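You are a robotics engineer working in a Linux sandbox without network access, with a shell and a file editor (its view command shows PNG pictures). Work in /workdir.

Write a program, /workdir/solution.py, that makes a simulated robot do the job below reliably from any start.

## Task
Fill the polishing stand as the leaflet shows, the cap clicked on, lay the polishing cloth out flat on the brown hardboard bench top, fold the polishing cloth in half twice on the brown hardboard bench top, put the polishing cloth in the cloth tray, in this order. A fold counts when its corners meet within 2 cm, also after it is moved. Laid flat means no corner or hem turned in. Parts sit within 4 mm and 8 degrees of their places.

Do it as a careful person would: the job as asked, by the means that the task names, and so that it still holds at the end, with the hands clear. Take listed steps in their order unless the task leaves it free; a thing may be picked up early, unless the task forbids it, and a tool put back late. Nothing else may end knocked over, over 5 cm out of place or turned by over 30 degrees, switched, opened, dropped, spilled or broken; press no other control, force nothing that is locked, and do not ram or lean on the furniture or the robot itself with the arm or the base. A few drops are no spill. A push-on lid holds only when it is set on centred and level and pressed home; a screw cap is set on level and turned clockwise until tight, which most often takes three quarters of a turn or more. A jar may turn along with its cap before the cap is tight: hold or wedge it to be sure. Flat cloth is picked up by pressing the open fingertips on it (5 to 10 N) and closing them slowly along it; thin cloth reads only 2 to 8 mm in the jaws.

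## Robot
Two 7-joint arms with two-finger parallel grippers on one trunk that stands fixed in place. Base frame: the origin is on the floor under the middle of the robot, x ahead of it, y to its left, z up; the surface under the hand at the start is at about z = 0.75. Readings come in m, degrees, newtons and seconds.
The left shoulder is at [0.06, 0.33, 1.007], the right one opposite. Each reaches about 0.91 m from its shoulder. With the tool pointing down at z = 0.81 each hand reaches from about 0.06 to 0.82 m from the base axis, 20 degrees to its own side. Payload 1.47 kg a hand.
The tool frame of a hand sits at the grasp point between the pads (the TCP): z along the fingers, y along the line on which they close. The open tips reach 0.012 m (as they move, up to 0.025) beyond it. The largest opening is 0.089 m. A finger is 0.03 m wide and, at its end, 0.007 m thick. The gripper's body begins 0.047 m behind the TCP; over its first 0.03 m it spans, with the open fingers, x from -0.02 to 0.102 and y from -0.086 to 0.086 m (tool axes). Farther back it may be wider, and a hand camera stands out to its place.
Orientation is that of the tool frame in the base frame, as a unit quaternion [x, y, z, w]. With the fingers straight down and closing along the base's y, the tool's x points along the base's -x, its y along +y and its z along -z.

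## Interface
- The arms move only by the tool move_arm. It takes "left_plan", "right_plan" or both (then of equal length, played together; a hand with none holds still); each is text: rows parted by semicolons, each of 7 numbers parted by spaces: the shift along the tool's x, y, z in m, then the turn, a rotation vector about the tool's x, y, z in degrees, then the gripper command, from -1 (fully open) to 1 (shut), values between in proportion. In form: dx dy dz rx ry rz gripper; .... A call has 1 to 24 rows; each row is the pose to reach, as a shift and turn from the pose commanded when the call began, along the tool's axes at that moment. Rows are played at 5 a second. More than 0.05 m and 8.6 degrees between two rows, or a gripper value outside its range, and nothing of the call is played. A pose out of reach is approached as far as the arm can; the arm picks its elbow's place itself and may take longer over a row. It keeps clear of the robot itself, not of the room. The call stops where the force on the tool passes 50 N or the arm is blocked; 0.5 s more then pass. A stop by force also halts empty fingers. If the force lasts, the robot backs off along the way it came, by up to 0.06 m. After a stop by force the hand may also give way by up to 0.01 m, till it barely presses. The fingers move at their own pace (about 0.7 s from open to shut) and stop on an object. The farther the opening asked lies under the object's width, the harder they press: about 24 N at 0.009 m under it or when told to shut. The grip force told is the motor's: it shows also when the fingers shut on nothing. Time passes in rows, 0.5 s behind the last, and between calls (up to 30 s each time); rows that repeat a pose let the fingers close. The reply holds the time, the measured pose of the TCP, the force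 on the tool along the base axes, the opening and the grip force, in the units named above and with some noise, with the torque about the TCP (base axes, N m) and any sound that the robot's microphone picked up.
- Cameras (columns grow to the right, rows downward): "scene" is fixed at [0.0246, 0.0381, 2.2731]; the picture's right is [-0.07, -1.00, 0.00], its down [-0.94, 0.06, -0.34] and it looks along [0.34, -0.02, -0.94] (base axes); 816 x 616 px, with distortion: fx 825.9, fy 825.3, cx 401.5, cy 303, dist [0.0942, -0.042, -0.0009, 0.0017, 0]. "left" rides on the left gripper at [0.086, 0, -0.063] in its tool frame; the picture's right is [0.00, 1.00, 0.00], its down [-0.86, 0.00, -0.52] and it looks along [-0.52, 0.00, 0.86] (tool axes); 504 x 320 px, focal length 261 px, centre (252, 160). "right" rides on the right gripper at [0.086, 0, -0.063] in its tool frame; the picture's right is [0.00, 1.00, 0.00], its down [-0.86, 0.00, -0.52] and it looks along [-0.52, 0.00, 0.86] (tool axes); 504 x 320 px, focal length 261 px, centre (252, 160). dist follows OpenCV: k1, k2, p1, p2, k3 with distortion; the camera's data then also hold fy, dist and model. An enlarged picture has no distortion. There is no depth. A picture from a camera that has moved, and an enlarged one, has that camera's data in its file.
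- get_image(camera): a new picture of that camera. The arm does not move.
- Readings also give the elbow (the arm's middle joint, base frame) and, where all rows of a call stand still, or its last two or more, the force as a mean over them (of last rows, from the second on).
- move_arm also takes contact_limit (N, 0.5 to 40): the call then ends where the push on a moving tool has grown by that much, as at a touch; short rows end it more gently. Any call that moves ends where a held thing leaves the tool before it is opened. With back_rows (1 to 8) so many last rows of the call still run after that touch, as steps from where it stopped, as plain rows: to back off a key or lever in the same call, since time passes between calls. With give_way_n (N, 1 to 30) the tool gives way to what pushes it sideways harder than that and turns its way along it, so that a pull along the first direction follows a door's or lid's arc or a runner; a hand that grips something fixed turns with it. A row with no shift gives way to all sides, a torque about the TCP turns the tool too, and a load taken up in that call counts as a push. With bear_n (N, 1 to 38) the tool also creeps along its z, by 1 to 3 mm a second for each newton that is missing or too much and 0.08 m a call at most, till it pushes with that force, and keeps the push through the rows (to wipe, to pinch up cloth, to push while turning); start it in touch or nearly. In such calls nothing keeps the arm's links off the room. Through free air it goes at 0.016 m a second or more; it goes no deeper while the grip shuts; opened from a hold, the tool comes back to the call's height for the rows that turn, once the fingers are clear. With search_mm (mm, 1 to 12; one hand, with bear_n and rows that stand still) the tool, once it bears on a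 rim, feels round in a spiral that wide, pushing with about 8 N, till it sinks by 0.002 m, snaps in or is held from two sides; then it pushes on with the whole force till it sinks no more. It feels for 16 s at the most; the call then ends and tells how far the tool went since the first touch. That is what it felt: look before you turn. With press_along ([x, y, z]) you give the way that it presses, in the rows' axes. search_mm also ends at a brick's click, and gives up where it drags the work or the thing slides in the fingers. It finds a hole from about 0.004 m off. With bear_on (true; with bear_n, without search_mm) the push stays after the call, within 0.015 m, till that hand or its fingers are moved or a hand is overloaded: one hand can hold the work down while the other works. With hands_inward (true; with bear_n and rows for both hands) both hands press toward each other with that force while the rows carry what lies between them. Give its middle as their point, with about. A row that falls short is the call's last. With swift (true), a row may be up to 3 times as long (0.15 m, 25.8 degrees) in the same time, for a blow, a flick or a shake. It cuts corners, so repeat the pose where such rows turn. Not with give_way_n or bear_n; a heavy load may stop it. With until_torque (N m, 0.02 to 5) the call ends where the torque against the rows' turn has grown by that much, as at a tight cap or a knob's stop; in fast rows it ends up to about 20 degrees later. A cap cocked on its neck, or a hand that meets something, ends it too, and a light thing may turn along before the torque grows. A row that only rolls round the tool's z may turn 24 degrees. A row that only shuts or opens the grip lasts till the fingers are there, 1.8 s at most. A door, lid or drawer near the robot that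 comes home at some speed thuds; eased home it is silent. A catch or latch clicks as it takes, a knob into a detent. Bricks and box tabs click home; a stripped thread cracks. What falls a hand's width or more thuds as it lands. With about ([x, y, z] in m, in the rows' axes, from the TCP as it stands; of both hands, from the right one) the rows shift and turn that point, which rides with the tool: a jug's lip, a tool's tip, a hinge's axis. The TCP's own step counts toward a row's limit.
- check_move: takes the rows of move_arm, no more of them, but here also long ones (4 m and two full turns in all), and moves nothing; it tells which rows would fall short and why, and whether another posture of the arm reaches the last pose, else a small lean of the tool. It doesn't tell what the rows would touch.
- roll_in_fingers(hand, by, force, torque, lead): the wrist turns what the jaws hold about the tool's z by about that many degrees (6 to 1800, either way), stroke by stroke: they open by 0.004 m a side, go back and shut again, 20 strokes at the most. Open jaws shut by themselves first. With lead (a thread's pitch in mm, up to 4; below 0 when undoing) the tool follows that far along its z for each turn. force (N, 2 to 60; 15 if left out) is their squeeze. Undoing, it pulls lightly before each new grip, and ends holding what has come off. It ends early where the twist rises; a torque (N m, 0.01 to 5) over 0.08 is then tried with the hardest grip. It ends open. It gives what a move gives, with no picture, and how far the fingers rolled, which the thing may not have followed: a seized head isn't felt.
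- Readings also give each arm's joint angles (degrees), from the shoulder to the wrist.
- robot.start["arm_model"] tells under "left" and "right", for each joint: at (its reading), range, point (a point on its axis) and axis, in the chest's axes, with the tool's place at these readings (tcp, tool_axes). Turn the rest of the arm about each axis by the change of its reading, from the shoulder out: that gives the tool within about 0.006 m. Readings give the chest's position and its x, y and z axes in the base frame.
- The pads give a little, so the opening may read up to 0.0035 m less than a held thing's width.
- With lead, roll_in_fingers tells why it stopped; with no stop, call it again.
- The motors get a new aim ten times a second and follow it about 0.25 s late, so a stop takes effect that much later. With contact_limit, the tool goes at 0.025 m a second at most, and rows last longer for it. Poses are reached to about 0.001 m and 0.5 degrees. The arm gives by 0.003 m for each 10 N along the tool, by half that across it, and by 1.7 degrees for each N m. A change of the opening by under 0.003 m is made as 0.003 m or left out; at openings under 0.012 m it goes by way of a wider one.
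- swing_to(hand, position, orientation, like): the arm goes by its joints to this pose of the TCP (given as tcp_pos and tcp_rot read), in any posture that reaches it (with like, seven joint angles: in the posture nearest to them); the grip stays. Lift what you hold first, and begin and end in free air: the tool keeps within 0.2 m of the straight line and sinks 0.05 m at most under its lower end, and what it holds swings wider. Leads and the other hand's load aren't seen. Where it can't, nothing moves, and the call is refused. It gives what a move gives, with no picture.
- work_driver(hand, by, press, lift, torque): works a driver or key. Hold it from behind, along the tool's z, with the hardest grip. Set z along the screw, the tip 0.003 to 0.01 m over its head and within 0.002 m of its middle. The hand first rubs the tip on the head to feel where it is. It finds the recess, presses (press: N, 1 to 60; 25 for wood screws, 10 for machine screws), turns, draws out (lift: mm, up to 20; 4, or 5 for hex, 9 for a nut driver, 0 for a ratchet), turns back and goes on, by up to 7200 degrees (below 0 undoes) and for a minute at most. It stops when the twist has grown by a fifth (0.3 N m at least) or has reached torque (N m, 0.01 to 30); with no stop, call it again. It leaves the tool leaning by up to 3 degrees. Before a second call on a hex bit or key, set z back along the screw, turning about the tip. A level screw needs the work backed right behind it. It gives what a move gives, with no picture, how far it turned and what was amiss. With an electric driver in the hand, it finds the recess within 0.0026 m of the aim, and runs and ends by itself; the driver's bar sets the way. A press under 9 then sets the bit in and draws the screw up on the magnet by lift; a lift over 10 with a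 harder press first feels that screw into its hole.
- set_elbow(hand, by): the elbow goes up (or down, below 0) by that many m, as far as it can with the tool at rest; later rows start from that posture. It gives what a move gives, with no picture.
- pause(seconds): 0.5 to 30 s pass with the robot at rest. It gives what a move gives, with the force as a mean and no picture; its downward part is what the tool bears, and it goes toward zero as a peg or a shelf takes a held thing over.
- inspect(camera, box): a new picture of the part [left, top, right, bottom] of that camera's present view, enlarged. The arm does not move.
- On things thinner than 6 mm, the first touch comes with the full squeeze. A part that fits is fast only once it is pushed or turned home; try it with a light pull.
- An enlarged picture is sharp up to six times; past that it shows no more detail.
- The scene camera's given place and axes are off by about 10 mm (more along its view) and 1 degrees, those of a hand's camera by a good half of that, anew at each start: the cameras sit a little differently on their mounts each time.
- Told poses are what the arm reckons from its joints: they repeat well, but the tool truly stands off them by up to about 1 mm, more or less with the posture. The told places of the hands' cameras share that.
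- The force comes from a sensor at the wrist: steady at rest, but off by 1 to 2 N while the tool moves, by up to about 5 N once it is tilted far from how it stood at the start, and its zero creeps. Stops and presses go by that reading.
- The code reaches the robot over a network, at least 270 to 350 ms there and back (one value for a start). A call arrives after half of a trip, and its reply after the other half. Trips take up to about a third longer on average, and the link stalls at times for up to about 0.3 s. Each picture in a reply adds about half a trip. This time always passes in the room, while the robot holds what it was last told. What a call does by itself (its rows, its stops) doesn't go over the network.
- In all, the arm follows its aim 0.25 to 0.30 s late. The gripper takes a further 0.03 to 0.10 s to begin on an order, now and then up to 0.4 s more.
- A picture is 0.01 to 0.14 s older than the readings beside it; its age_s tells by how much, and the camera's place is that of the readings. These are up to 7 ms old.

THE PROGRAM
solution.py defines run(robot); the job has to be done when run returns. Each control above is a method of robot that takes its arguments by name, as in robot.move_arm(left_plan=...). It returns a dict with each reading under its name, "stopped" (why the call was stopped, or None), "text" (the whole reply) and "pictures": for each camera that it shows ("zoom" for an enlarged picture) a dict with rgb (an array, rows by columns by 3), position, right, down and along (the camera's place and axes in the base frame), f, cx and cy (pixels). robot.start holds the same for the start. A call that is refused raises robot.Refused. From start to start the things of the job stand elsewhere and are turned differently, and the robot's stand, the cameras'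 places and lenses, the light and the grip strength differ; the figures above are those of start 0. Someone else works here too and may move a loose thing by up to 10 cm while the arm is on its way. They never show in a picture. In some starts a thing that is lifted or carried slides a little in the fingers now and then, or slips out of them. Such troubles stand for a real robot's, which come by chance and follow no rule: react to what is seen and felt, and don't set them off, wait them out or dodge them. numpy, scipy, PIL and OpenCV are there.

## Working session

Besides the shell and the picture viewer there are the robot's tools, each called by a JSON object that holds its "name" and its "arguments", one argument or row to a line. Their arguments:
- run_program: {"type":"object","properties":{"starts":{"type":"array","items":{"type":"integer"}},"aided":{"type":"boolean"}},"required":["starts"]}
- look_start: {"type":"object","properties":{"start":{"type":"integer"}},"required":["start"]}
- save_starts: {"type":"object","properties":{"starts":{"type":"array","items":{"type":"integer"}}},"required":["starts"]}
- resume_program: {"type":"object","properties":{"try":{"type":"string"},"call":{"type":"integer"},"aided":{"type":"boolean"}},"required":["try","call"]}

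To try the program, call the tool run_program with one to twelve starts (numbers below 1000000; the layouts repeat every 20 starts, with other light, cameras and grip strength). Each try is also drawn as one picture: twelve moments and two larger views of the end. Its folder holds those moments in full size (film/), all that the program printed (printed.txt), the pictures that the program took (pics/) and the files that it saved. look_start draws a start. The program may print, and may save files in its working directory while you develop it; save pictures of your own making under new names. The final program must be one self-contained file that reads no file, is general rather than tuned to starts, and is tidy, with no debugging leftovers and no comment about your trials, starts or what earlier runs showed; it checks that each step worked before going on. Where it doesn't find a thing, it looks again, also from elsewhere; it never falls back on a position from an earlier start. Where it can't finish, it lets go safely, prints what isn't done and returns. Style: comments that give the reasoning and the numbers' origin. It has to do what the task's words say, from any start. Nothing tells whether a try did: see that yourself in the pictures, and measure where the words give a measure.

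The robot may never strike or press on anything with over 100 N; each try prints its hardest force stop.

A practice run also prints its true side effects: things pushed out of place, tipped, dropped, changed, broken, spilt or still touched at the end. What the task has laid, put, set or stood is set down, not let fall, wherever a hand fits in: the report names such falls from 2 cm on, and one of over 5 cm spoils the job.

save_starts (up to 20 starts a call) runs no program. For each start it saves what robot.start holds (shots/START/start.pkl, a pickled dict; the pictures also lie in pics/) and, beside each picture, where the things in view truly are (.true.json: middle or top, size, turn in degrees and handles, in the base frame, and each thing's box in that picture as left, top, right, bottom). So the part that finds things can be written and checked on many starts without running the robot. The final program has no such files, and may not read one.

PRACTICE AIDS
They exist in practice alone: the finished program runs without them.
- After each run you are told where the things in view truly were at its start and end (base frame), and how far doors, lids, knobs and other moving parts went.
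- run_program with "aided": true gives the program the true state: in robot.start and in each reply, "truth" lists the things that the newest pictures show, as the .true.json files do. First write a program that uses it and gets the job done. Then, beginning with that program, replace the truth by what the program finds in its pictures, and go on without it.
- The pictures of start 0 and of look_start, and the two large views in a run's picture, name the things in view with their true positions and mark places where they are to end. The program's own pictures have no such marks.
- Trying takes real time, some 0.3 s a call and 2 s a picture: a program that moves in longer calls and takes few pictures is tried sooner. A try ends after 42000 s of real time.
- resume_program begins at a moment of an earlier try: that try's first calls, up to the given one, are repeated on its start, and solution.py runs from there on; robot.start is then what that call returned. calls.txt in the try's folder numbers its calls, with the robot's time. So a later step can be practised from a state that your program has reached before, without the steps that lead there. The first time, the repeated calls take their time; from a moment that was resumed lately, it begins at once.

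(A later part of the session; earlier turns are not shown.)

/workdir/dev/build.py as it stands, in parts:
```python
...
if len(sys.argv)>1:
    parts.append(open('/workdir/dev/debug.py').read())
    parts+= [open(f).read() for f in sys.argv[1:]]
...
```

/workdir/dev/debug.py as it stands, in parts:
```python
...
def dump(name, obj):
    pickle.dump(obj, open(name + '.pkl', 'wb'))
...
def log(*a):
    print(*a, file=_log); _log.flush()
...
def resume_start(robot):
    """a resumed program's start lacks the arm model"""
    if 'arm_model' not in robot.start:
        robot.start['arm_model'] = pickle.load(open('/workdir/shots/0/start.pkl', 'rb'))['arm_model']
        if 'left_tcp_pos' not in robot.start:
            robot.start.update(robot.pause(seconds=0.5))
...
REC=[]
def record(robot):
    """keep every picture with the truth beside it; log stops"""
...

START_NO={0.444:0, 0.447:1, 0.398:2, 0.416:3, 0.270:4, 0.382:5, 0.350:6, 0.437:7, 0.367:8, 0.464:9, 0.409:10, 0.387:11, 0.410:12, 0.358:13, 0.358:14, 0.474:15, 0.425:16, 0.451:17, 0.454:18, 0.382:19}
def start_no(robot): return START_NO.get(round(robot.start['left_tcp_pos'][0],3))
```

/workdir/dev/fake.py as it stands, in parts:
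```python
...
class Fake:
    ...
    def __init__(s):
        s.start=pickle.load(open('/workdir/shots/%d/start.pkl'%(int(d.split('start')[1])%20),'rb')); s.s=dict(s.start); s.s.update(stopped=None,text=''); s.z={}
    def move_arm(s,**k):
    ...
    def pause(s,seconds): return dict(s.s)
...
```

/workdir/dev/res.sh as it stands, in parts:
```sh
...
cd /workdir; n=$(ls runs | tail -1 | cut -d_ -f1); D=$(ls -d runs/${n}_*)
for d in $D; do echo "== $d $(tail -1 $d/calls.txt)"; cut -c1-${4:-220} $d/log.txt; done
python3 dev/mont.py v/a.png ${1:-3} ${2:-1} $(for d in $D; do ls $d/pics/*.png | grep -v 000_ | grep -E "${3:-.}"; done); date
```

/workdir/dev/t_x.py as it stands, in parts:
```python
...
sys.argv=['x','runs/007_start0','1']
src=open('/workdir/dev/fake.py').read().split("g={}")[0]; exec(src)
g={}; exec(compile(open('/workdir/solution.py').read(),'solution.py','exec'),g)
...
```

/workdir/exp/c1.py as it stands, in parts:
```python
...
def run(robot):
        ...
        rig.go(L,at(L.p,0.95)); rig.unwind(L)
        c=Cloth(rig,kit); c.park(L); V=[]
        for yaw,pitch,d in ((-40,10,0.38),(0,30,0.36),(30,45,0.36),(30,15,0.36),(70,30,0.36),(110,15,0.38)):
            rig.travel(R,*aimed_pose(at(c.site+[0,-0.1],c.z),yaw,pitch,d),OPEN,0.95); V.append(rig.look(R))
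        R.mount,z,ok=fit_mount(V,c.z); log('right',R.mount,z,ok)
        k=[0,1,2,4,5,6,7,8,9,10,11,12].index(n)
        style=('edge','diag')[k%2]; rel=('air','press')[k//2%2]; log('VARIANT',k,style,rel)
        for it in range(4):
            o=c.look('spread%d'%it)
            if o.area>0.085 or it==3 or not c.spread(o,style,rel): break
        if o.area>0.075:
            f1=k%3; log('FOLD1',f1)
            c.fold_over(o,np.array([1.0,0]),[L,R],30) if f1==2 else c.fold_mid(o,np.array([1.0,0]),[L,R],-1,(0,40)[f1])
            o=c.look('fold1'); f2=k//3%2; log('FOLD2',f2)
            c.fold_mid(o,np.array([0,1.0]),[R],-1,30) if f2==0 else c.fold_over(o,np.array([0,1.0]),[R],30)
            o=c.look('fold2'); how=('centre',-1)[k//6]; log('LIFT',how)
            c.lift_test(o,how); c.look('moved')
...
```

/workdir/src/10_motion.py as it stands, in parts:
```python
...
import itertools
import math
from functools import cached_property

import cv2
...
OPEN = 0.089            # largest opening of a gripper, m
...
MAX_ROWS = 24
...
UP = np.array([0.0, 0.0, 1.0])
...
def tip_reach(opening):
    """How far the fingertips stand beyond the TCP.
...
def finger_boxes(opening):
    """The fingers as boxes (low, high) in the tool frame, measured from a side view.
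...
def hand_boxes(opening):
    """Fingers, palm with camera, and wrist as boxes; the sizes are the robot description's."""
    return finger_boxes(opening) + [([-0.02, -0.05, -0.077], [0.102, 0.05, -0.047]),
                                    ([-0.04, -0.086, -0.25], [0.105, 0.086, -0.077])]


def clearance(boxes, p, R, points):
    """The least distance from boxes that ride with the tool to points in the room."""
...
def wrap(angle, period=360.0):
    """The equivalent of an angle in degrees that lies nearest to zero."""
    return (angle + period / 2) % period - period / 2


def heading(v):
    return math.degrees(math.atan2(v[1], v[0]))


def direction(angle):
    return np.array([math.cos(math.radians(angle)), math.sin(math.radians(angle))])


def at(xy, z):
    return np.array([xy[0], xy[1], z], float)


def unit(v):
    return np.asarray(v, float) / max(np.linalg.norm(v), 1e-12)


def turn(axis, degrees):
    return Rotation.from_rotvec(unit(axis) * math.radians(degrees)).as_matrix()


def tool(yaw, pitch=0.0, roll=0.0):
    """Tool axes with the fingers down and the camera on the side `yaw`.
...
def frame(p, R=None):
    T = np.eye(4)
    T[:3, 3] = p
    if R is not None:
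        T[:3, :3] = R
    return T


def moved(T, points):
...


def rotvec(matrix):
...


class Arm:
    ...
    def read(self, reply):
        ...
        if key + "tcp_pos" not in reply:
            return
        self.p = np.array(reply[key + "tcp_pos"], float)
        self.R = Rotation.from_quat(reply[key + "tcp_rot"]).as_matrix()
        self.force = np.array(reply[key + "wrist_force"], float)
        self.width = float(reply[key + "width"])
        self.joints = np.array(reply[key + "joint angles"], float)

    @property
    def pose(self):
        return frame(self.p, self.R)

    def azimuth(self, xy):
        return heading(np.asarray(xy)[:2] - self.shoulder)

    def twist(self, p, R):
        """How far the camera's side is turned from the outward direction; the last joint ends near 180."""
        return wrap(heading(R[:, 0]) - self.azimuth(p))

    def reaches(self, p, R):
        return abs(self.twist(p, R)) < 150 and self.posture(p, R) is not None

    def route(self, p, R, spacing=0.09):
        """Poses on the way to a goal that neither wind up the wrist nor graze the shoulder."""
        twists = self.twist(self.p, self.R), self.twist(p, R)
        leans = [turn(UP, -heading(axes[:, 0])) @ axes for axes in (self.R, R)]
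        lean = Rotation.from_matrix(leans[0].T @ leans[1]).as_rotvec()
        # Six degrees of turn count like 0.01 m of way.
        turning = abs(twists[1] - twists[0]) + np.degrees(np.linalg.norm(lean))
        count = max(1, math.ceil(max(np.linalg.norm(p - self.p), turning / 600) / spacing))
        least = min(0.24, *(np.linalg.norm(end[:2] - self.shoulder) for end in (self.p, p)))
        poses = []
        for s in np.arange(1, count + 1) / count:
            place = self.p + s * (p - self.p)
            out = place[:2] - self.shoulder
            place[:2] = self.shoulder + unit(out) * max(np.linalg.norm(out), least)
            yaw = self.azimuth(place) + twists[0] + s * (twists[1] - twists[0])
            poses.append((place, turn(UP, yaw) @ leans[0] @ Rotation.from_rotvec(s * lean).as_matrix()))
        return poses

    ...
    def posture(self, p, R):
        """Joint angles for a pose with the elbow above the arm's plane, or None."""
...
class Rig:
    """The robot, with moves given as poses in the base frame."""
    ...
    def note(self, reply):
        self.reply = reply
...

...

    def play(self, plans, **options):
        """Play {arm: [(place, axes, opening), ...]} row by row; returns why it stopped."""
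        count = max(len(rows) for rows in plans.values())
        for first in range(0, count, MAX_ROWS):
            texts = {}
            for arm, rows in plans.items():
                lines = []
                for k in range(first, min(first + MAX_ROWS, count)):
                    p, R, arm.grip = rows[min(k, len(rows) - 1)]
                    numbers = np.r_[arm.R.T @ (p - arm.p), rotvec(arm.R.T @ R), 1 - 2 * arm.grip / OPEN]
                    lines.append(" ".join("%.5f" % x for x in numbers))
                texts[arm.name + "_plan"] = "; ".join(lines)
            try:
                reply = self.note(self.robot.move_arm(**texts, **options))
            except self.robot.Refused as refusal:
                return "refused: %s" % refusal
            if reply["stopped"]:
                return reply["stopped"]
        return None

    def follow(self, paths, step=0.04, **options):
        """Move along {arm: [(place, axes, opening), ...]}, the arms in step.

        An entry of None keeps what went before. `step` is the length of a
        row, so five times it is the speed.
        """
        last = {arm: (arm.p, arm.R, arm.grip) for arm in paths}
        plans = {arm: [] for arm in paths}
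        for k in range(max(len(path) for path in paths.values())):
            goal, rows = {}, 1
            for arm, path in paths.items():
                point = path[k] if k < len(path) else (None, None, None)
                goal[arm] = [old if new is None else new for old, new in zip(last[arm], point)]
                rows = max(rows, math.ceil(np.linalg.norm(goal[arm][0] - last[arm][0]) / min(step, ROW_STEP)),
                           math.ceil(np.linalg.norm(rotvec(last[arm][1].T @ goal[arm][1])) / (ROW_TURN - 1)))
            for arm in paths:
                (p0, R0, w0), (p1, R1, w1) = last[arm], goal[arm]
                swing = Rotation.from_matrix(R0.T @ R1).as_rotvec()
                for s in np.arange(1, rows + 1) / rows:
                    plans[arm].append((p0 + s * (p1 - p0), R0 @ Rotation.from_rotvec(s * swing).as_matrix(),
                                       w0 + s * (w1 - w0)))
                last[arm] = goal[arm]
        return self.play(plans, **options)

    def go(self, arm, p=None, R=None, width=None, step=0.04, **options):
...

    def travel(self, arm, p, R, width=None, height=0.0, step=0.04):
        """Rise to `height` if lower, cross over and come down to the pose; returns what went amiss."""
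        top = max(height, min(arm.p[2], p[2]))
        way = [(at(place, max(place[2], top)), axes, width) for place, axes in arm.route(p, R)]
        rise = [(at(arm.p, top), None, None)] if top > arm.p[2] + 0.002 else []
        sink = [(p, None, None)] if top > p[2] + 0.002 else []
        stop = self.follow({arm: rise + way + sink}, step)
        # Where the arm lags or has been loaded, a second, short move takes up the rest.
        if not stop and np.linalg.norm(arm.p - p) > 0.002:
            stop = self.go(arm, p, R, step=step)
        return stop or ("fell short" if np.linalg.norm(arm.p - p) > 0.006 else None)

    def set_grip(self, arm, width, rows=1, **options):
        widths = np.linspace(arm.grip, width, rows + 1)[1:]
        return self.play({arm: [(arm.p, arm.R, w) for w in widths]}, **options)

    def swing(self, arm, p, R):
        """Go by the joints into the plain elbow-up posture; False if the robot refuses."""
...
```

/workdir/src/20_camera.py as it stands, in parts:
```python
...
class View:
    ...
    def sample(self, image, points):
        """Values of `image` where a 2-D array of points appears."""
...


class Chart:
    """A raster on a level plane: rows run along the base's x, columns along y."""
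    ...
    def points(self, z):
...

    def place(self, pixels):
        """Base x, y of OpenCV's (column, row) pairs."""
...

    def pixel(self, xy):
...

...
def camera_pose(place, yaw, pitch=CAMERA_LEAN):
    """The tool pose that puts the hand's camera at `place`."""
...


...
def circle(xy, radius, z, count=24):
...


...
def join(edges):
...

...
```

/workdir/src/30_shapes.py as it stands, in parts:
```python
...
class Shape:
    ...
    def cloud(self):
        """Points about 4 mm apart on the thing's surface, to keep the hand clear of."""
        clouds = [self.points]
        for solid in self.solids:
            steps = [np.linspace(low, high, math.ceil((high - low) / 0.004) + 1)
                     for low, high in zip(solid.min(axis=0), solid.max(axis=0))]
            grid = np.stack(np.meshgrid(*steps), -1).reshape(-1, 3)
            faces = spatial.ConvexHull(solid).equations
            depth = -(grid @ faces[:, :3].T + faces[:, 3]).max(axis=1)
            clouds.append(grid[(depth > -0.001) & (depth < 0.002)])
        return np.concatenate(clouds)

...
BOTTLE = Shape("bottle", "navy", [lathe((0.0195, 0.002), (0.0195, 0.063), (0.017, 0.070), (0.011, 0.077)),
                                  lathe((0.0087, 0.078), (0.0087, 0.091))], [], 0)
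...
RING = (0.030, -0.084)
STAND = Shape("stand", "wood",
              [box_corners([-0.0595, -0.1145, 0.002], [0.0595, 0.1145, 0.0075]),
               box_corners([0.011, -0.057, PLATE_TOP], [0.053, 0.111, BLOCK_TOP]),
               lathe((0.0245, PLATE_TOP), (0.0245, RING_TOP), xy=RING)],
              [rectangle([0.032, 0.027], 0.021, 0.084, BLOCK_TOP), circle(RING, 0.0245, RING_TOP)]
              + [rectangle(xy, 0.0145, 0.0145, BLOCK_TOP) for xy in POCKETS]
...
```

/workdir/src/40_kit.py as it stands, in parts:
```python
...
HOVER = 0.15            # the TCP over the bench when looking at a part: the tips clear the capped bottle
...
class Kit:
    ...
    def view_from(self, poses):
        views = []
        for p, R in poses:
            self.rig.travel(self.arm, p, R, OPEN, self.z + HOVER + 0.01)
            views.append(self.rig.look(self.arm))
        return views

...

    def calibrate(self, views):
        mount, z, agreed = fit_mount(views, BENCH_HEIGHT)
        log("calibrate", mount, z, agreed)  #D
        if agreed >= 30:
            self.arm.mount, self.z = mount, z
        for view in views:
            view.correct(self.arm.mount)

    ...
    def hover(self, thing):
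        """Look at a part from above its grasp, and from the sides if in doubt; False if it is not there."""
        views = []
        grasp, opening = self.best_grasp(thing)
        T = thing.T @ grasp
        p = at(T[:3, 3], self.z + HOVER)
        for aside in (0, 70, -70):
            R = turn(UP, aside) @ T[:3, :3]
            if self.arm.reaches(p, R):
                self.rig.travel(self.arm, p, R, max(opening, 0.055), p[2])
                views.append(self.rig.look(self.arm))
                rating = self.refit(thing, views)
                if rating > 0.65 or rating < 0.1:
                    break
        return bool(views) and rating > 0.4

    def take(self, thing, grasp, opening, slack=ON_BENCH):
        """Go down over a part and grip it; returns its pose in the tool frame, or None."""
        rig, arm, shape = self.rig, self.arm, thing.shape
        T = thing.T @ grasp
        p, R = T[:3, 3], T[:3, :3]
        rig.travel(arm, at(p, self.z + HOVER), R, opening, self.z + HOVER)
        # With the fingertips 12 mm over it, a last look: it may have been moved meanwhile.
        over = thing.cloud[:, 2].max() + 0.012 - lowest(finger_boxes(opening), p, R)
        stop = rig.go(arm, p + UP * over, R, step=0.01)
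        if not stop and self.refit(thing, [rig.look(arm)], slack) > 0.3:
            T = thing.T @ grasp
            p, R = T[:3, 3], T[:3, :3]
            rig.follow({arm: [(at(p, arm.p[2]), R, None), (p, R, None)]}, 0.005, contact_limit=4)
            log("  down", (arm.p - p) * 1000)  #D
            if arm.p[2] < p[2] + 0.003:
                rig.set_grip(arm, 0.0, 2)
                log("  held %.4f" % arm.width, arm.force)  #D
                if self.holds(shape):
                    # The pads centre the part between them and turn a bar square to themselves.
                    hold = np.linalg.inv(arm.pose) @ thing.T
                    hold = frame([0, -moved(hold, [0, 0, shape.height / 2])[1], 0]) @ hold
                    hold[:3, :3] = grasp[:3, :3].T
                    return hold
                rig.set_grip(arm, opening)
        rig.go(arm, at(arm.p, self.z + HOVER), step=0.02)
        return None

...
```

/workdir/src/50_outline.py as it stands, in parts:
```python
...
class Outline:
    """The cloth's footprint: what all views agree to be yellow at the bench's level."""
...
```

View /workdir/runs/009_start2/film.png

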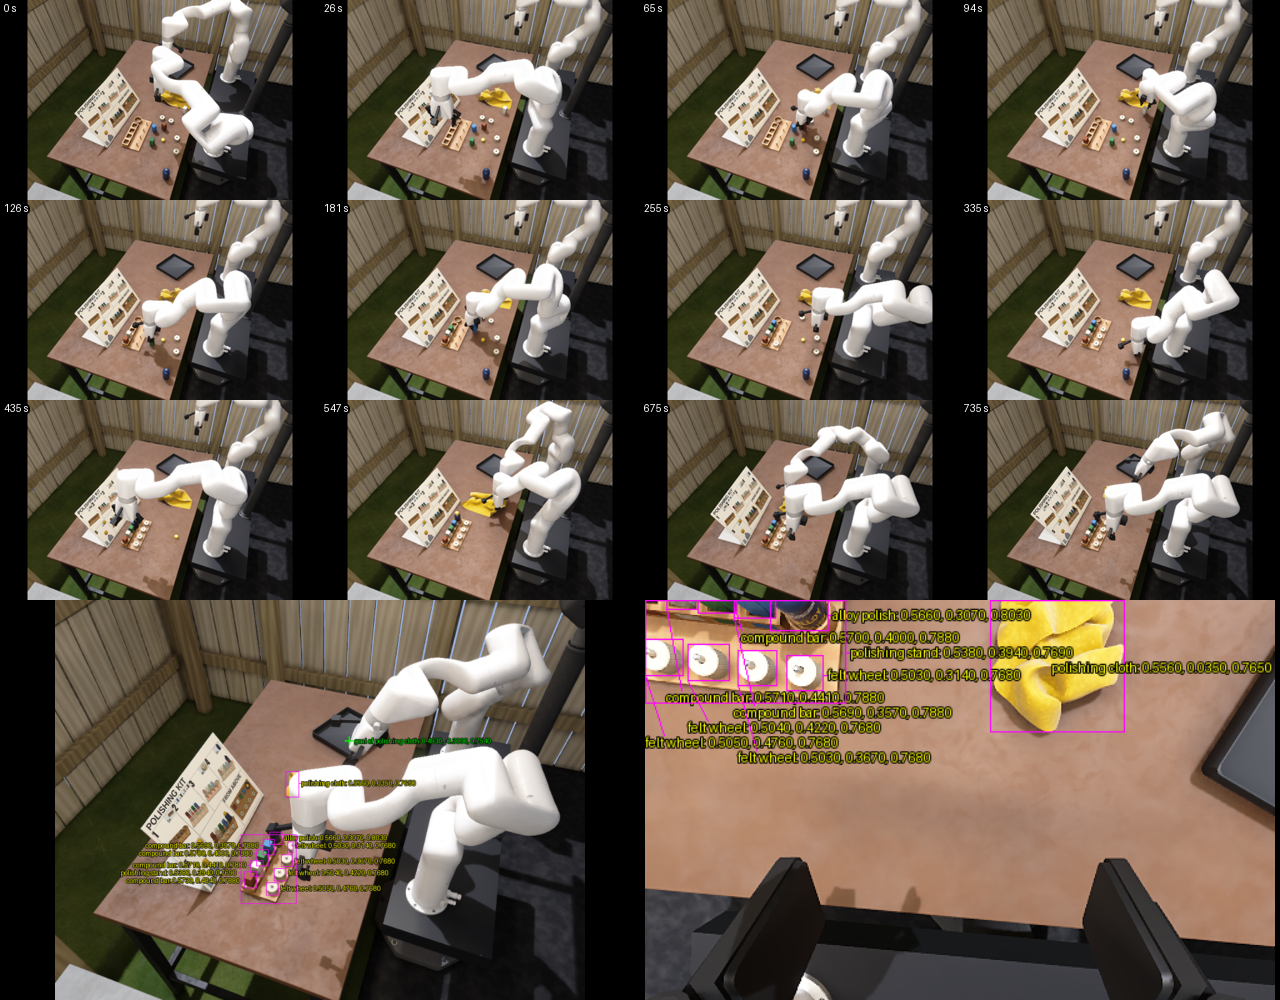

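```bash
cd /workdir; python3 - <<'E'
import re
p='src/10_motion.py'; s=open(p).read()
s=s.replace('''import math
from functools''','''import math
import re
from functools''')
old=s[s.index('    def play(self, plans, **options):'):s.index('    def follow(self, paths')]
new='''    def play(self, plans, onward=False, **options):
        """Play {arm: [(place, axes, opening), ...]} row by row; returns why it stopped, if it did.

        Cloth that settles in the fingers makes the robot stop as if it had
        lost its load; with `onward` the remaining rows are played after that.
        """
        first, count = 0, max(len(rows) for rows in plans.values())
        while first < count:
            texts, last = {}, min(first + MAX_ROWS, count)
            for arm, rows in plans.items():
                lines = []
                for k in range(first, last):
                    p, R, arm.grip = rows[min(k, len(rows) - 1)]
                    numbers = np.r_[arm.R.T @ (p - arm.p), rotvec(arm.R.T @ R), 1 - 2 * arm.grip / OPEN]
                    lines.append(" ".join("%.5f" % x for x in numbers))
                texts[arm.name + "_plan"] = "; ".join(lines)
            try:
                stop = self.note(self.robot.move_arm(**texts, **options))["stopped"]
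            except self.robot.Refused as refusal:
                return "refused: %s" % refusal
            row = re.search(r"row (\\d+)", stop or "")
            if stop and not (onward and row and "left the tool" in stop):
                return stop
            first = min(first + int(row.group(1)), max(count - 1, first + 1)) if stop else last
            if not stop and "bear_n" not in options and any(
                    np.linalg.norm(rows[min(last, len(rows)) - 1][0] - arm.p) > 0.012 for arm, rows in plans.items()):
                log("   SHORT", self.reply["text"][:300].replace("\\n", " | "))  #D
                return "fell short"
        return None

'''
s=s.replace(old,new)
old=s[s.index('    def travel(self'):s.index('    def set_grip(')]
new='''    def travel(self, goals, height=0.0, step=0.04):
        """Rise to `height` if lower, cross over and come down to {arm: (place, axes, opening)}.

        Returns what went amiss, if anything.
        """
        count = max(len(arm.route(p, R)) for arm, (p, R, _) in goals.items())
        paths = {}
        for arm, (p, R, width) in goals.items():
            top = max(height, min(arm.p[2], p[2]))
            paths[arm] = ([(at(arm.p, max(arm.p[2], top)), None, None)]
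                          + [(at(place, max(place[2], top)), axes, width) for place, axes in arm.route(p, R, least=count)]
                          + [(p, None, None)])
        stop = self.follow(paths, step)
        # Where an arm lags or has been loaded, a second, short move takes up the rest.
        if not stop and any(np.linalg.norm(arm.p - goal[0]) > 0.002 for arm, goal in goals.items()):
            stop = self.follow({arm: [goal] for arm, goal in goals.items()}, step)
        return stop

'''
s=s.replace(old,new)
s=s.replace('''    def route(self, p, R, spacing=0.09):''','''    def route(self, p, R, spacing=0.09, least=1):''')
s=s.replace('''count = max(1, math.ceil(max(np.linalg.norm(p - self.p), turning / 600) / spacing))
        least = min(0.24,''','''count = max(least, math.ceil(max(np.linalg.norm(p - self.p), turning / 600) / spacing))
        nearest = min(0.24,''').replace("max(np.linalg.norm(out), least)","max(np.linalg.norm(out), nearest)")
s=s.replace('''    def route(self''','''    def leaning(self, tip, R, opening=0.0, most=60):
        """The pose that brings the fingertips to `tip`, leaning from R no more than reach calls for."""
        axis = at(direction(self.azimuth(tip) - 90), 0)
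        sense = 1 if np.linalg.norm(tip[:2] - self.shoulder) > 0.4 else -1
        for lean in range(0, most + 1, 3):
            axes = turn(axis, sense * lean) @ R
            p = tip - tip_reach(opening) * axes[:, 2]
            q = self.posture(p, axes)
            # With the elbow bent by under 40 degrees the arm is as good as straight.
            if q is not None and q[3] > 40:
                break
        return p, axes

    def route(self''',1)
s=s.replace('''    def azimuth(self, xy):''','''    @property
    def tip(self):
        return self.p + tip_reach(self.width) * self.R[:, 2]

    def azimuth(self, xy):''')
open(p,'w').write(s)

p='src/40_kit.py'; s=open(p).read()
s=s.replace("self.rig.travel(self.arm, p, R, OPEN, self.z + HOVER + 0.01)","self.rig.travel({self.arm: (p, R, OPEN)}, self.z + HOVER + 0.01)")
s=s.replace("self.rig.travel(self.arm, p, R, max(opening, 0.055), p[2])","self.rig.travel({self.arm: (p, R, max(opening, 0.055))}, p[2])")
s=s.replace("rig.travel(arm, at(p, self.z + HOVER), R, opening, self.z + HOVER)","rig.travel({arm: (at(p, self.z + HOVER), R, opening)}, self.z + HOVER)")
open(p,'w').write(s)

p='src/30_shapes.py'; s=open(p).read()
s=s.replace('''        clouds = [self.points]
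''','''        clouds = [self.points] + [mark - [0, 0, drop] for mark in self.marks
                                  for drop in np.arange(0, mark[0, 2], 0.008)]
''')
open(p,'w').write(s)
E
grep -h -E "^calibrate|^right|^stand" runs/009_start*/log.txt | head -0
python3 - <<'E'
import re,glob,numpy as np,pickle
M={}
for d in glob.glob('/workdir/runs/009_start*'):
    n=int(d.split('start')[1]); L=open(d+'/log.txt').read().split('\n')
    f=lambda k:[[float(x) for x in re.search(r'\[(.*)\]',l).group(1).split()] for l in L if l.startswith(k+' [')][-1]
    M[n]=(f('calibrate'),f('right'),f('stand'))
T={}
for n in range(20):
    s=pickle.load(open('/workdir/shots/%d/start.pkl'%n,'rb')); T[tuple(s['left_tcp_pos'][:2])]=n
s=open('/workdir/dev/debug.py').read()
s=s[:s.index('START_NO=')]+'START_NO=%r\nKNOWN=%r\n'%(T,M)+'''def start_no(robot):
    p=np.array(robot.start['left_tcp_pos'][:2]); return min(START_NO.items(),key=lambda e:np.linalg.norm(p-e[0]))[1]
'''
open('/workdir/dev/debug.py','w').write(s); print(len(T),sorted(M))
E
cat dev/fake.py dev/build.py
```

```text
20 [0, 1, 2, 4, 5, 6, 7, 8, 9, 10, 11, 12]
"""a kinematic stand-in for the robot that replays the nearest recorded picture: catches plain errors"""
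import sys,pickle,os,numpy as np
from scipy.spatial.transform import Rotation as Ro
d=sys.argv[1]; os.chdir('/tmp')
rec=pickle.load(open('/workdir/'+d+'/rec.pkl','rb'))
class Fake:
    class Refused(Exception): pass
    def __init__(s):
        s.start=pickle.load(open('/workdir/shots/%d/start.pkl'%(int(d.split('start')[1])%20),'rb')); s.s=dict(s.start); s.s.update(stopped=None,text=''); s.z={}
    def move_arm(s,**k):
        for a in('left','right'):
            if a+'_plan' in k:
                rows=np.array([[float(x) for x in r.split()] for r in k[a+'_plan'].split(';')]); prev=np.zeros(7)
                for r in rows:
                    assert np.linalg.norm(r[:3]-prev[:3])<=0.05 and np.degrees((Ro.from_rotvec(np.radians(r[3:6]))*Ro.from_rotvec(np.radians(prev[3:6])).inv()).magnitude())<=8.6 and abs(r[6])<=1,(r,prev); prev=r
                R=Ro.from_quat(s.s[a+'_tcp_rot']); s.s[a+'_tcp_pos']=s.s[a+'_tcp_pos']+R.apply(r[:3]); s.s[a+'_tcp_rot']=(R*Ro.from_rotvec(np.radians(r[3:6]))).as_quat()
                w=(1-r[6])/2*0.089; s.s[a+'_width']=w if w>0.001 else s.s[a+'_width']-0.02 if s.s[a+'_width']>0.041 else s.s[a+'_width']
        return dict(s.s)
    def swing_to(s,hand,position,orientation,like): s.s[hand+'_tcp_pos']=np.array(position); s.s[hand+'_tcp_rot']=orientation; return dict(s.s)
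    def pause(s,seconds): return dict(s.s)
    def get_image(s,camera):
        R=Ro.from_quat(s.s[camera+'_tcp_rot']); c=s.s[camera+'_tcp_pos']+R.apply([0.086,0,-0.063]); al=R.apply([-0.52,0,0.86])
        q=min([q for q in rec if q['arm']==camera],key=lambda q:np.linalg.norm(c+0.15*al-q['pic']['position']-0.15*np.array(q['pic']['along']))+0.5*np.linalg.norm(c-q['pic']['position']))
        return dict(pictures={camera:q['pic']},truth=q['truth'],clock=0,text='')
g={}; exec(compile(open('/workdir/solution.py').read(),'solution.py','exec'),g); g['run'](Fake()); print(open('log.txt').read()[-int(sys.argv[2]):])
"""build.py [exp/file.py ...]: join the sources (and an experiment) into solution.py; lines ending in #D are for experiments only"""
import sys,glob,re
parts=[open(f).read().strip('\n') for f in sorted(glob.glob('/workdir/src/*.py'))]
if len(sys.argv)>1:
    parts.append(open('/workdir/dev/debug.py').read())
    parts+= [open(f).read() for f in sys.argv[1:]]
else:
    parts=['\n'.join(l for l in p.split('\n') if not l.rstrip().endswith('#D')) for p in parts]
open('/workdir/solution.py','w').write('\n\n\n'.join(parts).rstrip('\n')+'\n')
compile(open('/workdir/solution.py').read(),'solution.py','exec')
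```

```bash
cd /workdir; cat > exp/lib2.py <<'E'
def left_of(u): return np.array([-u[1],u[0]])
def spun(u,a): return turn(UP,a)[:2,:2]@u
def hand_points(p,R,w):
    P=[np.stack(np.meshgrid(*[np.linspace(a,b,max(2,int((b-a)/0.015)+1)) for a,b in zip(*box)]),-1).reshape(-1,3) for box in finger_boxes(w)[-2:]+[([-0.045,-0.05,-0.25],[0.05,0.05,-0.047]),([0.05,-0.045,-0.11],[0.105,0.045,-0.047])]]
    return moved(frame(p,R),np.concatenate(P))
def hands_gap(poses,w=0.04):
    A,B=[hand_points(p,R,w) for p,R in poses]
    return spatial.cKDTree(A).query(B)[0].min()
PARTS=('compound bar','felt wheel','alloy polish','polish cap')
class Base:
    def __init__(s,rig,n):
        s.rig,s.z=rig,0.7502; s.L,s.R=rig.left,rig.right; s.n=0; s.shots=[]; s.tops=[]
        s.L.mount,s.R.mount=np.array(KNOWN[n][0]),np.array(KNOWN[n][1])
        s.stand=np.array(KNOWN[n][2]); s.b=s.stand[:2]+[0.065,-0.335]; s.front=s.b[0]-0.37
        s.site=np.array([s.front+0.185,s.b[1]+(0.045 if n==9 else 0.02)]); s.chart=Chart(s.site-0.4,s.site+0.4,0.001)
        s.obst=np.concatenate([moved(frame(s.stand),STAND.cloud),moved(frame(s.stand+at(RING,0.01)),BOTTLE.cloud)])
    def ready(s):
        rig=s.rig
        rig.swing(s.R,np.array([0.35,-0.35,1.10]),tool(0,0)); rig.swing(s.L,*camera_pose(at(s.site+[0,0.2],s.z+0.40),0,31))
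        rig.look(s.L); P=[t for t in REC[-1]['truth'] if t['name'] in PARTS and t['centre'][1]-s.b[1]<0.25]
        for k,t in enumerate(sorted(P,key=lambda t:-t['size'][2])):
            p=at(t['centre'],s.z+t['size'][2]*0.7+0.018); R=tool(wrap(t['yaw'],90))
            rig.travel({s.L:(p+0.05*UP,R,t['size'][0]+0.02)},s.z+0.15); rig.go(s.L,p,step=0.015); rig.set_grip(s.L,0)
            rig.travel({s.L:(at(s.b+[-0.33+0.05*k,0.60],s.z+0.14),R,None)},s.z+0.18,0.048); rig.set_grip(s.L,0.06)
        log('cleared',len(P),rig.reply['clock'])
    def look(s,tag):
        s.rig.travel({a:(*camera_pose(at(s.site+[-0.01,sg*0.14],s.z+0.40),0,31),OPEN) for a,sg in((s.L,1),(s.R,-1))},0.90,0.048)
        V=[s.rig.look(a) for a in(s.L,s.R)]; REC[-1]['tag']=tag; REC[-1]['site']=s.site
        o=Outline(V,s.chart,s.z); c=[t for q in REC[-2:] for t in q['truth'] if t['name']=='polishing cloth']; s.n+=1
        im=V[-1].sample(V[-1].rgb,s.chart.points(s.z))[...,::-1].copy()
        cv2.polylines(im,[s.chart.pixel(o.points).round().astype(np.int32)],True,(255,0,0),1)
        for k in o.corners: cv2.circle(im,tuple(s.chart.pixel(k.xy).astype(int).tolist()),7,(0,0,255),2 if k.flaw<1.6 else 1)
        C=np.array(c[0]['own_corners']); s.C=C; D=lambda i,j:np.linalg.norm(C[i]-C[j]); s.open=c[0]['lies_open']
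        for q in C: cv2.circle(im,tuple(s.chart.pixel(q).astype(int).tolist()),4,(0,160,0),-1)
        log('LOOK',tag,'t=%.0f n=%d'%(s.rig.reply['clock'],s.rig.robot.n),'open',s.open,'top %.0f'%(1000*c[0]['top_z']-750),'area %.2f'%(o.area/0.09),'sides',*['%.0f'%(1000*D(i,(i+1)%4)) for i in range(4)],'diag %.0f %.0f'%(1000*D(0,2),1000*D(1,3)),'flaws',*['%.1f'%k.flaw for k in o.corners if k.flaw<3])
        cv2.imwrite('top_%02d_%s.png'%(s.n,tag),im[::-1,::-1][180:610,180:620]); dump('rec',REC)
        return o
    def snap(s,arm,tag):
        im=s.rig.robot.inspect(camera=arm.name,box=[162,180,342,315])['pictures']['zoom']['rgb']
        cv2.imwrite('z_%02d_%02d_%s.png'%(s.n,len(s.shots),tag),cv2.resize(np.ascontiguousarray(im[...,::-1]),(360,270),interpolation=cv2.INTER_AREA)); s.shots.append(tag)
    def peek(s,arm,tag):
        s.rig.look(arm); c=[t for t in REC[-1]['truth'] if t['name']=='polishing cloth']
        if c: log('  ',tag,((np.array(c[0]['own_corners'])-arm.tip)*1000).round().astype(int).tolist())
    def move(s,paths,step=0.025,**k):
        r=s.rig.follow({a:[(*a.leaning(t,R),None) for t,R in path] for a,path in paths.items()},step,onward=True,**k)
        if r and 'contact_limit' not in k: log('  move:',r[:70])
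        return r
    def hover(s,spots,w):
        """spots {arm:(xy,R)}"""
        rig=s.rig; goals={}
        for a in rig.arms:
            if a in spots: goals[a]=(*a.leaning(at(spots[a][0],s.z+0.075),spots[a][1],w),w)
            else: goals[a]=(at(s.site+[-0.06,0.33 if a is s.L else -0.33],1.02),tool(0),OPEN)
        idle=[a for a in rig.arms if a not in spots]
        if idle: rig.travel({idle[0]:goals.pop(idle[0])},0.9,0.048)
        r=rig.travel(goals,s.z+0.14,0.048)
        if r: log('  hover',r[:80])
        return r
    def land(s,spots,w,F):
        rig=s.rig
        rig.follow({a:[(*a.leaning(at(xy,s.z+0.016),R,w),None)] for a,(xy,R) in spots.items()},0.011,onward=True)
        rig.play({a:[(a.p,a.R,a.grip)]*6 for a in spots},onward=True,bear_n=F)
    def pinch(s,spots,w,F=7):
        rig=s.rig; a0=list(spots)[-1]
        if s.hover(spots,w): return False
        s.land(spots,w,F); h={a:a.tip[2]-s.z for a in spots}; s.snap(a0,'press')
        rig.play({a:[(a.p,a.R,x) for x in np.linspace(a.grip,0,7)[1:]] for a in spots},onward=True,bear_n=F)
        log('  pinch',' '.join('%s h %.1f F %.0f w %.1f lean %.0f'%(a.name[0],h[a]*1000,a.force[2],a.width*1000,np.degrees(np.arccos(-a.R[2,2]))) for a in spots)); s.snap(a0,'shut')
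        return all(a.width>0.0012 for a in spots)
    def drop(s,arms):
        s.rig.play({a:[(a.p+0.004*UP,a.R,0.04)]*2 for a in arms},onward=True); s.rig.follow({a:[(a.p+0.06*UP,None,None)] for a in arms},0.02,onward=True)
    def stretch(s,most):
        rig,L,R=s.rig,s.L,s.R; u=unit(at(L.p-R.p,0))
        for k in range(4):
            gap=np.linalg.norm(L.tip-R.tip)
            if gap>most-0.002 or (R.force-L.force)@u>2.5: break
            rig.follow({L:[(L.p+(most-gap)/2*u,None,None)],R:[(R.p-(most-gap)/2*u,None,None)]},0.004,onward=True,contact_limit=1.5)
        gap=np.linalg.norm(L.tip-R.tip)
        log('  taut at %.0f'%(1000*gap),'pull %.1f'%((R.force-L.force)@u/2),'w',L.width,R.width)
        return gap-0.001*max(0,(R.force-L.force)@u/2)
    def release(s,arms,d,mode,w=0.04,h=0.005):
        rig=s.rig; d=at(d,0); a0=arms[-1]; s.snap(a0,'laid')
        if mode=='press':
            rig.play({a:[(a.p,a.R,0)]*4 for a in arms},onward=True,bear_n=3)
            rig.play({a:[(a.p+d*x/2,a.R,x) for x in np.linspace(0,w,7)[1:]] for a in arms},onward=True,bear_n=3); s.snap(a0,'open')
        else:
            rig.play({a:[(a.p+d*x/2,a.R,x) for x in np.linspace(0,w,5)[1:]] for a in arms},onward=True); s.snap(a0,'open')
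            if mode=='sweep': rig.follow({a:[(at(a.p+d*0.012,a.p[2]+s.z+h-a.tip[2]),None,None),(at(a.p+d*0.05,a.p[2]+s.z+h-a.tip[2]),None,None)] for a in arms},0.012,onward=True)
        rig.follow({a:[(a.p-0.03*a.R[:,2],None,None),(a.p-0.03*a.R[:,2]+0.04*UP,None,None)] for a in arms},0.015,onward=True)
E
cat > exp/c2.py <<'E'
class Cloth(Base):
    def spread(s,o,style,rel,flip):
        L,R=s.L,s.R; K=o.corners; opts=[]; w={'edge':0.036,'on':0.036,'diag':0.04}[style]
        for i,j in itertools.permutations(range(len(K)),2):
            a,b=K[i],K[j]; d=np.linalg.norm(a.xy-b.xy)
            if not 0.09<d<0.33 or (o.middle-a.xy)@left_of(b.xy-a.xy)<0: continue
            da,db=[np.linalg.norm(s.C[:,:2]-k.xy,axis=1) for k in (a,b)]
            cost=a.flaw+b.flaw+min(da.min(),0.04)*200+min(db.min(),0.04)*200+12*((da.argmin()-db.argmin())%2==0)
            P=[]
            for k,sg in((a,-1),(b,1)):
                e,dd=spun(k.inward,45*sg),spun(k.inward,-45*sg)
                xy=k.xy+{'edge':0.019*e+(w/2-0.004)*dd,'on':0.019*e+(w/2+0.006)*dd,'diag':(w/2+0.008)*k.inward}[style]
                P.append((xy,heading(e),0 if style!='diag' else 45*sg))
            for order in((L,R),(R,L)):
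                line=wrap(heading((b.xy-a.xy)*(1 if order[0] is L else -1))+90)
                if abs(line)>115: continue
                for fa,fb,ta,tb in itertools.product((0,180),(0,180),(0,30,-30),(0,30,-30)):
                    sp={arm:(xy,e+off+f+t,(-90 if arm is L else 90)+off+f+t) for arm,(xy,e,off),f,t in zip(order,P,(fa,fb),(ta,tb))}
                    opts.append((cost+abs(line)/100+(abs(ta)+abs(tb))/20+0.7*((order[0] is R)!=flip)+sum(abs(arm.twist(at(v[0],0),tool(v[1])))/500 for arm,v in sp.items()),sp,line,order[0] is R))
        x0,yc,z=s.site[0]-0.135,s.site[1],s.z; sg={L:1,R:-1}
        def way(sp,line,t):
            m0=(sp[L][0]+sp[R][0])/2; half=np.linalg.norm(sp[L][0]-sp[R][0])/2; ang=wrap(heading(sp[L][0]-sp[R][0])-90)
            m=m0+t*(np.array([x0+0.27,yc])-m0)
            return {a:(at(m+sg[a]*(half+t*t*max(0,0.075-half))*direction(90+ang*(1-t)),z+0.08+0.25*min(1,1.5*t)),tool(sp[a][1]+t*wrap(sp[a][2]-sp[a][1]))) for a in(L,R)}
        for cost,sp,line,flipped in sorted(opts,key=lambda x:x[0])[:400]:
            W=[way(sp,line,t) for t in(0,0.33,0.66,1)]
            if any(abs(a.twist(*q[a]))>150 for q in W for a in(L,R)) or any(abs(a.twist(at([x0,yc+sg[a]*0.13],z),tool(sp[a][2])))>152 for a in (L,R)): continue
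            if any(np.linalg.norm(v[0]-a.shoulder)>0.725 or clearance(hand_boxes(w),at(v[0],z+0.022),tool(v[1]),s.obst)<0.008 for a,v in sp.items()): continue
            if all(hands_gap(q.values())>0.025 for q in W): break
        else: log('  no pair'); return False
        log('  pair cost %.1f line %.0f flip %d'%(cost,line,flipped),'ends',[round(wrap(sp[a][2])) for a in(L,R)],'miss',[int(1000*np.linalg.norm(s.C[:,:2]-sp[a][0],axis=1).min()) for a in(L,R)])
        if not s.pinch({a:(sp[a][0],tool(sp[a][1])) for a in(L,R)},w): s.drop([L,R]); return True
        s.move({a:[way(sp,line,t)[a] for t in np.linspace(0,1,7)] for a in(L,R)},0.03)
        half=s.stretch(0.285)/2; s.snap(R,'hang')
        s.move({a:[(np.array([x0+x,yc+sg[a]*half,z+h]),tool(sp[a][2])) for x,h in((0.335,0.325),(0.335,0.305),(0.27,0.265),(0.17,0.17),(0.05,0.05),(0.0,0.02),(0,0.007))] for a in(L,R)},0.03)
        log('  laid w',L.width,R.width)
        s.release([L,R],np.array([-1.0,0]),rel); return True
    def square(s):
        C=s.C[:,:2]; m=C.mean(0); o=np.argsort([heading(c-m) for c in C]); C=C[o]
        a=heading(sum(spun(c-m,-90*k) for k,c in enumerate(C)))
        return C,np.array([m+0.3/2**0.5*direction(a+90*k) for k in range(4)])
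    def pull(s,k,F):
        C,T=s.square(); L,R=s.L,s.R; i,j=(k,k+2) if C[k][1]>C[k+2][1] else (k+2,k); m=C.mean(0)
        sp={a:(C[q]+0.03*unit(m-C[q]),tool(0)) for a,q in((L,i),(R,j))}
        if s.hover(sp,0.0): return
        s.land(sp,0.0,F); sh={a:at(T[q]-C[q]+0.004*unit(C[q]-m),0) for a,q in((L,i),(R,j))}; n=int(max(np.linalg.norm(v) for v in sh.values())/0.006)+2
        s.rig.play({a:[(a.p+sh[a]*t,a.R,0) for t in np.linspace(0,1,n)[1:]] for a in sp},onward=True,bear_n=F)
        log('  pull',[(v[:2]*1000).round().tolist() for v in sh.values()],L.force,R.force)
        s.rig.follow({a:[(a.p+0.02*UP,None,None),(a.p+0.07*UP,None,None)] for a in sp},0.015,onward=True)
    def fold(s,sp,d,h,end,rel,w,tilt=0):
        """sp {arm:(xy,yaw)}; d drag direction; end: where the middle of the crease is to end"""
        arms=list(sp); z=s.z; m=np.mean([v[0] for v in sp.values()],0); axis=at(left_of(d),0)
        if not s.pinch({a:(xy,R) for a,(xy,R) in sp.items()},w): s.drop(arms); return False
        s.move({a:[(at(xy,z+h+0.02),R)] for a,(xy,R) in sp.items()},0.015)
        if len(arms)==2: s.stretch(np.linalg.norm(s.L.tip-s.R.tip)+0.012)
        s.peek(arms[-1],'hang'); off={a:a.tip[:2]-np.mean([b.tip[:2] for b in arms],0) for a in arms}
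        s.lay({a:(off[a],sp[a][1]) for a in arms},d,h,end,rel,tilt); return True
    def lay(s,sp,d,h,end,rel,tilt=0):
        axis=at(left_of(d),0)
        s.move({a:[(at(end+off-d*x,s.z+y),turn(axis,tilt*t)@R) for x,y,t in((h+0.035,h+0.02,0),(h+0.035,h+0.008,0),(h-0.02,h-0.025,0.2),(0.025,0.035,1),(0,0.014,1))] for a,(off,R) in sp.items()},0.018)
        s.release(list(sp),d,rel,0.03,0.02)
    def scoop(s,o,n,theta,deep,w=0.05):
        R=s.R; rig=s.rig; c,n,along,across=o.axes(n); v=left_of(n); P=o.points-c; band=np.abs(P@v)<0.02; m=c+n*(P[band]@n).max()
        R0=min((tool(heading(v)),tool(heading(-v))),key=lambda A:abs(R.twist(at(m,0),A))); A=turn(at(v,0),theta)@R0; y=A[:,1]*np.sign(A[:2,1]@n)
        def pose(inside,h,w): return at(m-n*inside,s.z+h+0.007*math.sin(math.radians(theta)))-y*w/2-tip_reach(w)*A[:,2],A,w
        rig.travel({s.L:(at(s.site+[-0.06,0.33],1.02),tool(0),OPEN)},0.9,0.048)
        if theta==0:
            if not s.pinch({R:(m-n*(0.03-0.003),A)},0.06): s.drop([R]); return
        else:
            rig.travel({R:pose(-0.008,0.06,w)},0.88,0.048); rig.go(R,*pose(-0.008,0.008,w),step=0.012); rig.go(R,*pose(-0.008,-0.004,w),step=0.002,contact_limit=2)
            h=R.p[2]-pose(0,0,w)[0][2]+0.0006; s.snap(R,'down')
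            rig.follow({R:[pose(-0.008,h,w),pose(deep,h,w)]},0.008,onward=True); s.snap(R,'in')
            rig.play({R:[pose(deep,h,x) for x in np.linspace(w,0.01,7)[1:]]+[(*pose(deep,h,0.008)[:2],0.0)]*2},onward=True); s.snap(R,'shut')
            log('  scoop h %.1f w %.1f'%(h*1000,R.width*1000),R.force)
        t=R.tip; s.move({R:[(at(t-at(n,0)*0.02,s.z+0.06),A),(at(t-at(n,0)*0.06,s.z+0.17),R0)]},0.015); s.peek(R,'carried'); log('  w %.1f'%(R.width*1000))
        s.lay({R:(np.zeros(2),R0)},n,0.145,s.spine,'air',20)
def run(robot):
    import traceback
    n=start_no(robot); robot=record(robot); rig=Rig(robot); L,R=rig.left,rig.right
    try:
        c=Cloth(rig,n); c.ready(); k=sorted(KNOWN).index(n)
        style=('edge','on','diag')[k%3]; rel=('sweep','press')[k//3%2]; log('VARIANT',k,style,rel)
        o=c.look('heap')
        for it in range(4):
            if not c.spread(o,style,rel,it%2==1): break
            o=c.look('spread%d'%it)
            if c.open>0.8 and all(min(np.linalg.norm(k.xy-q[:2]) for k in o.corners)<0.008 for q in c.C): break
        for it in range(2):
            if c.open<0.7 or c.open>0.97: break
            C,T=c.square(); c.pull(int(np.linalg.norm(C[0]-C[2])>np.linalg.norm(C[1]-C[3])),4); o=c.look('pull%d'%it)
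        if c.open>0.84:
            two=k%2==1; X,Y=np.array([1.0,0]),np.array([0,1.0]); r1=('air','sweep')[k//2%2]; log('FOLD two',two,r1)
            m,u,al,ac=o.axes(Y if two else X); v=left_of(u)
            if two:   # ridge along x, the left hand far
                sp={L:(m-v*(ac/2-0.02),tool(heading(-v))),R:(m+v*(ac/2-0.02),tool(heading(-v)))}
                c.fold(sp,-u,0.15,c.site-0.085*Y,r1,0.05)
            else:
                sp={L:(m+v*(ac/2-0.02),tool(heading(-v))),R:(m-v*(ac/2-0.02),tool(heading(v)))}
                c.fold(sp,-u,0.15,c.site-0.075*X,r1,0.05)
            o=c.look('fold1'); m,u,al,ac=o.axes(X if two else Y); v=left_of(u)
            if two:
                c.spine=c.site-0.04*X; sp={L:(m+v*(ac/2-0.018),tool(heading(v),-8)),R:(m-v*(ac/2-0.018),tool(heading(-v),-8))}
            else:
                c.spine=c.site-0.02*Y; sp={R:(m,tool(heading(-v)))}
            c.fold(sp,-u,0.15,c.spine,r1,0.06); o=c.look('fold2')
            for it in range(2):
                theta,deep=((40,0.02),(25,0.012),(0,0))[(k//4+it)%3]; log('CARRY',theta)
                c.scoop(o,-u,theta,deep); o=c.look('carry%d'%it)
    except Exception:
        log(traceback.format_exc())
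    log('end',rig.reply['clock'],time.process_time())
    dump('rec',REC)
E
python3 - <<'E'
s=open('/workdir/dev/fake.py').read()
s=s.replace("    def pause(","    def inspect(s,camera,box): return dict(pictures=dict(zoom=dict(rgb=np.zeros((30,40,3),np.uint8))),text='')\n    def pause(")
s=s.replace("        return dict(pictures={camera:q['pic']}","        if len(sys.argv)>3: s.k=getattr(s,'k',0)+1; Q=[x for x in rec if x['arm']=='right'][6:]; q=Q[min(len(Q)-1,s.k//int(sys.argv[3]))] if s.k>1 else q\n        return dict(pictures={camera:q['pic']}")
s=s.replace("w if w>0.001 else s.s[a+'_width']-0.02 if s.s[a+'_width']>0.041 else s.s[a+'_width']","w if w>0.001 else s.s[a+'_width']-0.02 if s.s[a+'_width']>0.041 else max(0.003,s.s[a+'_width'])")
open('/workdir/dev/fake.py','w').write(s)
E
python3 dev/build.py exp/lib2.py exp/c2.py && time python3 dev/fake.py runs/009_start11 5000 2
```

```text
cleared 3 0.0
VARIANT 10 on press
LOOK heap t=0 n=21 open 0.3 top 60 area 0.30 sides 114 99 196 230 diag 197 229 flaws 1.1 1.8 2.9 2.7
  pair cost 14.6 line -86 flip 0 ends [90, -60] miss [30, 30]
  pinch l h 16.0 F 0 w 36.0 lean 0 r h 16.0 F 0 w 36.0 lean 0
  taut at 285 pull 0.0 w 0.036000054999999996 0.036000054999999996
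  laid w 0.036000054999999996 0.036000054999999996
LOOK spread0 t=0 n=40 open 0.68 top 33 area 0.71 sides 140 251 293 249 diag 329 312 flaws 1.3 0.9 2.2 2.9
  pair cost 5.7 line -70 flip 1 ends [90, 90] miss [38, 33]
  pinch l h 16.0 F 0 w 36.0 lean 0 r h 16.0 F 0 w 36.0 lean 0
  taut at 285 pull 0.0 w 0.036000054999999996 0.036000054999999996
  laid w 0.036000054999999996 0.036000054999999996
LOOK spread1 t=0 n=58 open 0.68 top 33 area 0.71 sides 140 251 293 249 diag 329 312 flaws 2.0 0.7 2.1 2.7
  pair cost 7.7 line 109 flip 0 ends [-90, -90] miss [39, 38]
  pinch l h 16.0 F 0 w 36.0 lean 0 r h 16.0 F 0 w 36.0 lean 0
  taut at 285 pull 0.0 w 0.036000054999999996 0.036000054999999996
  laid w 0.036000054999999996 0.036000054999999996
LOOK spread2 t=0 n=76 open 0.82 top 36 area 0.84 sides 258 309 288 264 diag 383 406 flaws 1.7 2.2 1.7 1.2
  pair cost 6.2 line -1 flip 0 ends [90, 90] miss [35, 37]
  pinch l h 16.0 F 0 w 36.0 lean 0 r h 16.0 F 0 w 36.0 lean 0
  taut at 285 pull 0.0 w 0.036000054999999996 0.036000054999999996
  laid w 0.036000054999999996 0.036000054999999996
LOOK spread3 t=0 n=94 open 0.82 top 36 area 0.84 sides 258 309 288 264 diag 383 406 flaws 2.1 2.4 1.3 1.1
  pull [[25.0, 29.0], [-2.0, -13.0]] [0. 0. 0.] [0. 0. 0.]
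LOOK pull0 t=0 n=102 open 0.86 top 27 area 0.86 sides 286 307 281 257 diag 381 417 flaws 0.9 2.2 1.7 1.6
  pull [[30.0, 19.0], [-5.0, -19.0]] [0. 0. 0.] [0. 0. 0.]
LOOK pull1 t=0 n=110 open 0.86 top 27 area 0.88 sides 286 307 281 257 diag 381 417 flaws 1.8 2.5 2.9 1.6 1.3
FOLD two False sweep
  pinch l h 16.0 F 0 w 30.0 lean 0 r h 16.0 F 0 w 30.0 lean 0
  taut at 254 pull 0.0 w 0.030000199999999994 0.030000199999999994
   hang [[22, 281, -169], [45, -18, -169], [44, -20, -169], [-18, 283, -158]]
LOOK fold1 t=0 n=128 open 0.47 top 28 area 0.48 sides 300 2 309 42 diag 302 308 flaws 0.8 1.5 1.3 1.0
  pinch r h 16.0 F 0 w 40.0 lean 0
   hang [[56, 147, -170], [79, -152, -170], [78, -154, -170], [16, 149, -159]]
LOOK fold2 t=0 n=146 open 0.21 top 41 area 0.22 sides 16 18 45 46 diag 9 42 flaws 1.7 2.0 0.9
CARRY 0
  pinch r h 16.0 F 0 w 40.0 lean 0
   carried [[86, -11, -170], [82, 3, -164], [83, -15, -163], [41, -1, -170]]
  w 40.0
LOOK carry0 t=0 n=164 open 0.21 top 41 area 0.11 sides 16 18 45 46 diag 9 42 flaws 2.2 1.0 2.9
CARRY 40
  scoop h -3.4 w 30.0 [0. 0. 0.]
   carried [[31, -76, -169], [7, -38, -167], [90, 16, -169], [36, -14, -164]]
  w 30.0
LOOK carry1 t=0 n=183 open 0.2 top 65 area 0.18 sides 45 99 62 62 diag 109 38 flaws 3.0 2.7 2.5 2.2 2.6
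end 0.0 6.302217678

real	0m6.131s
user	0m5.903s
sys	0m0.482s
```

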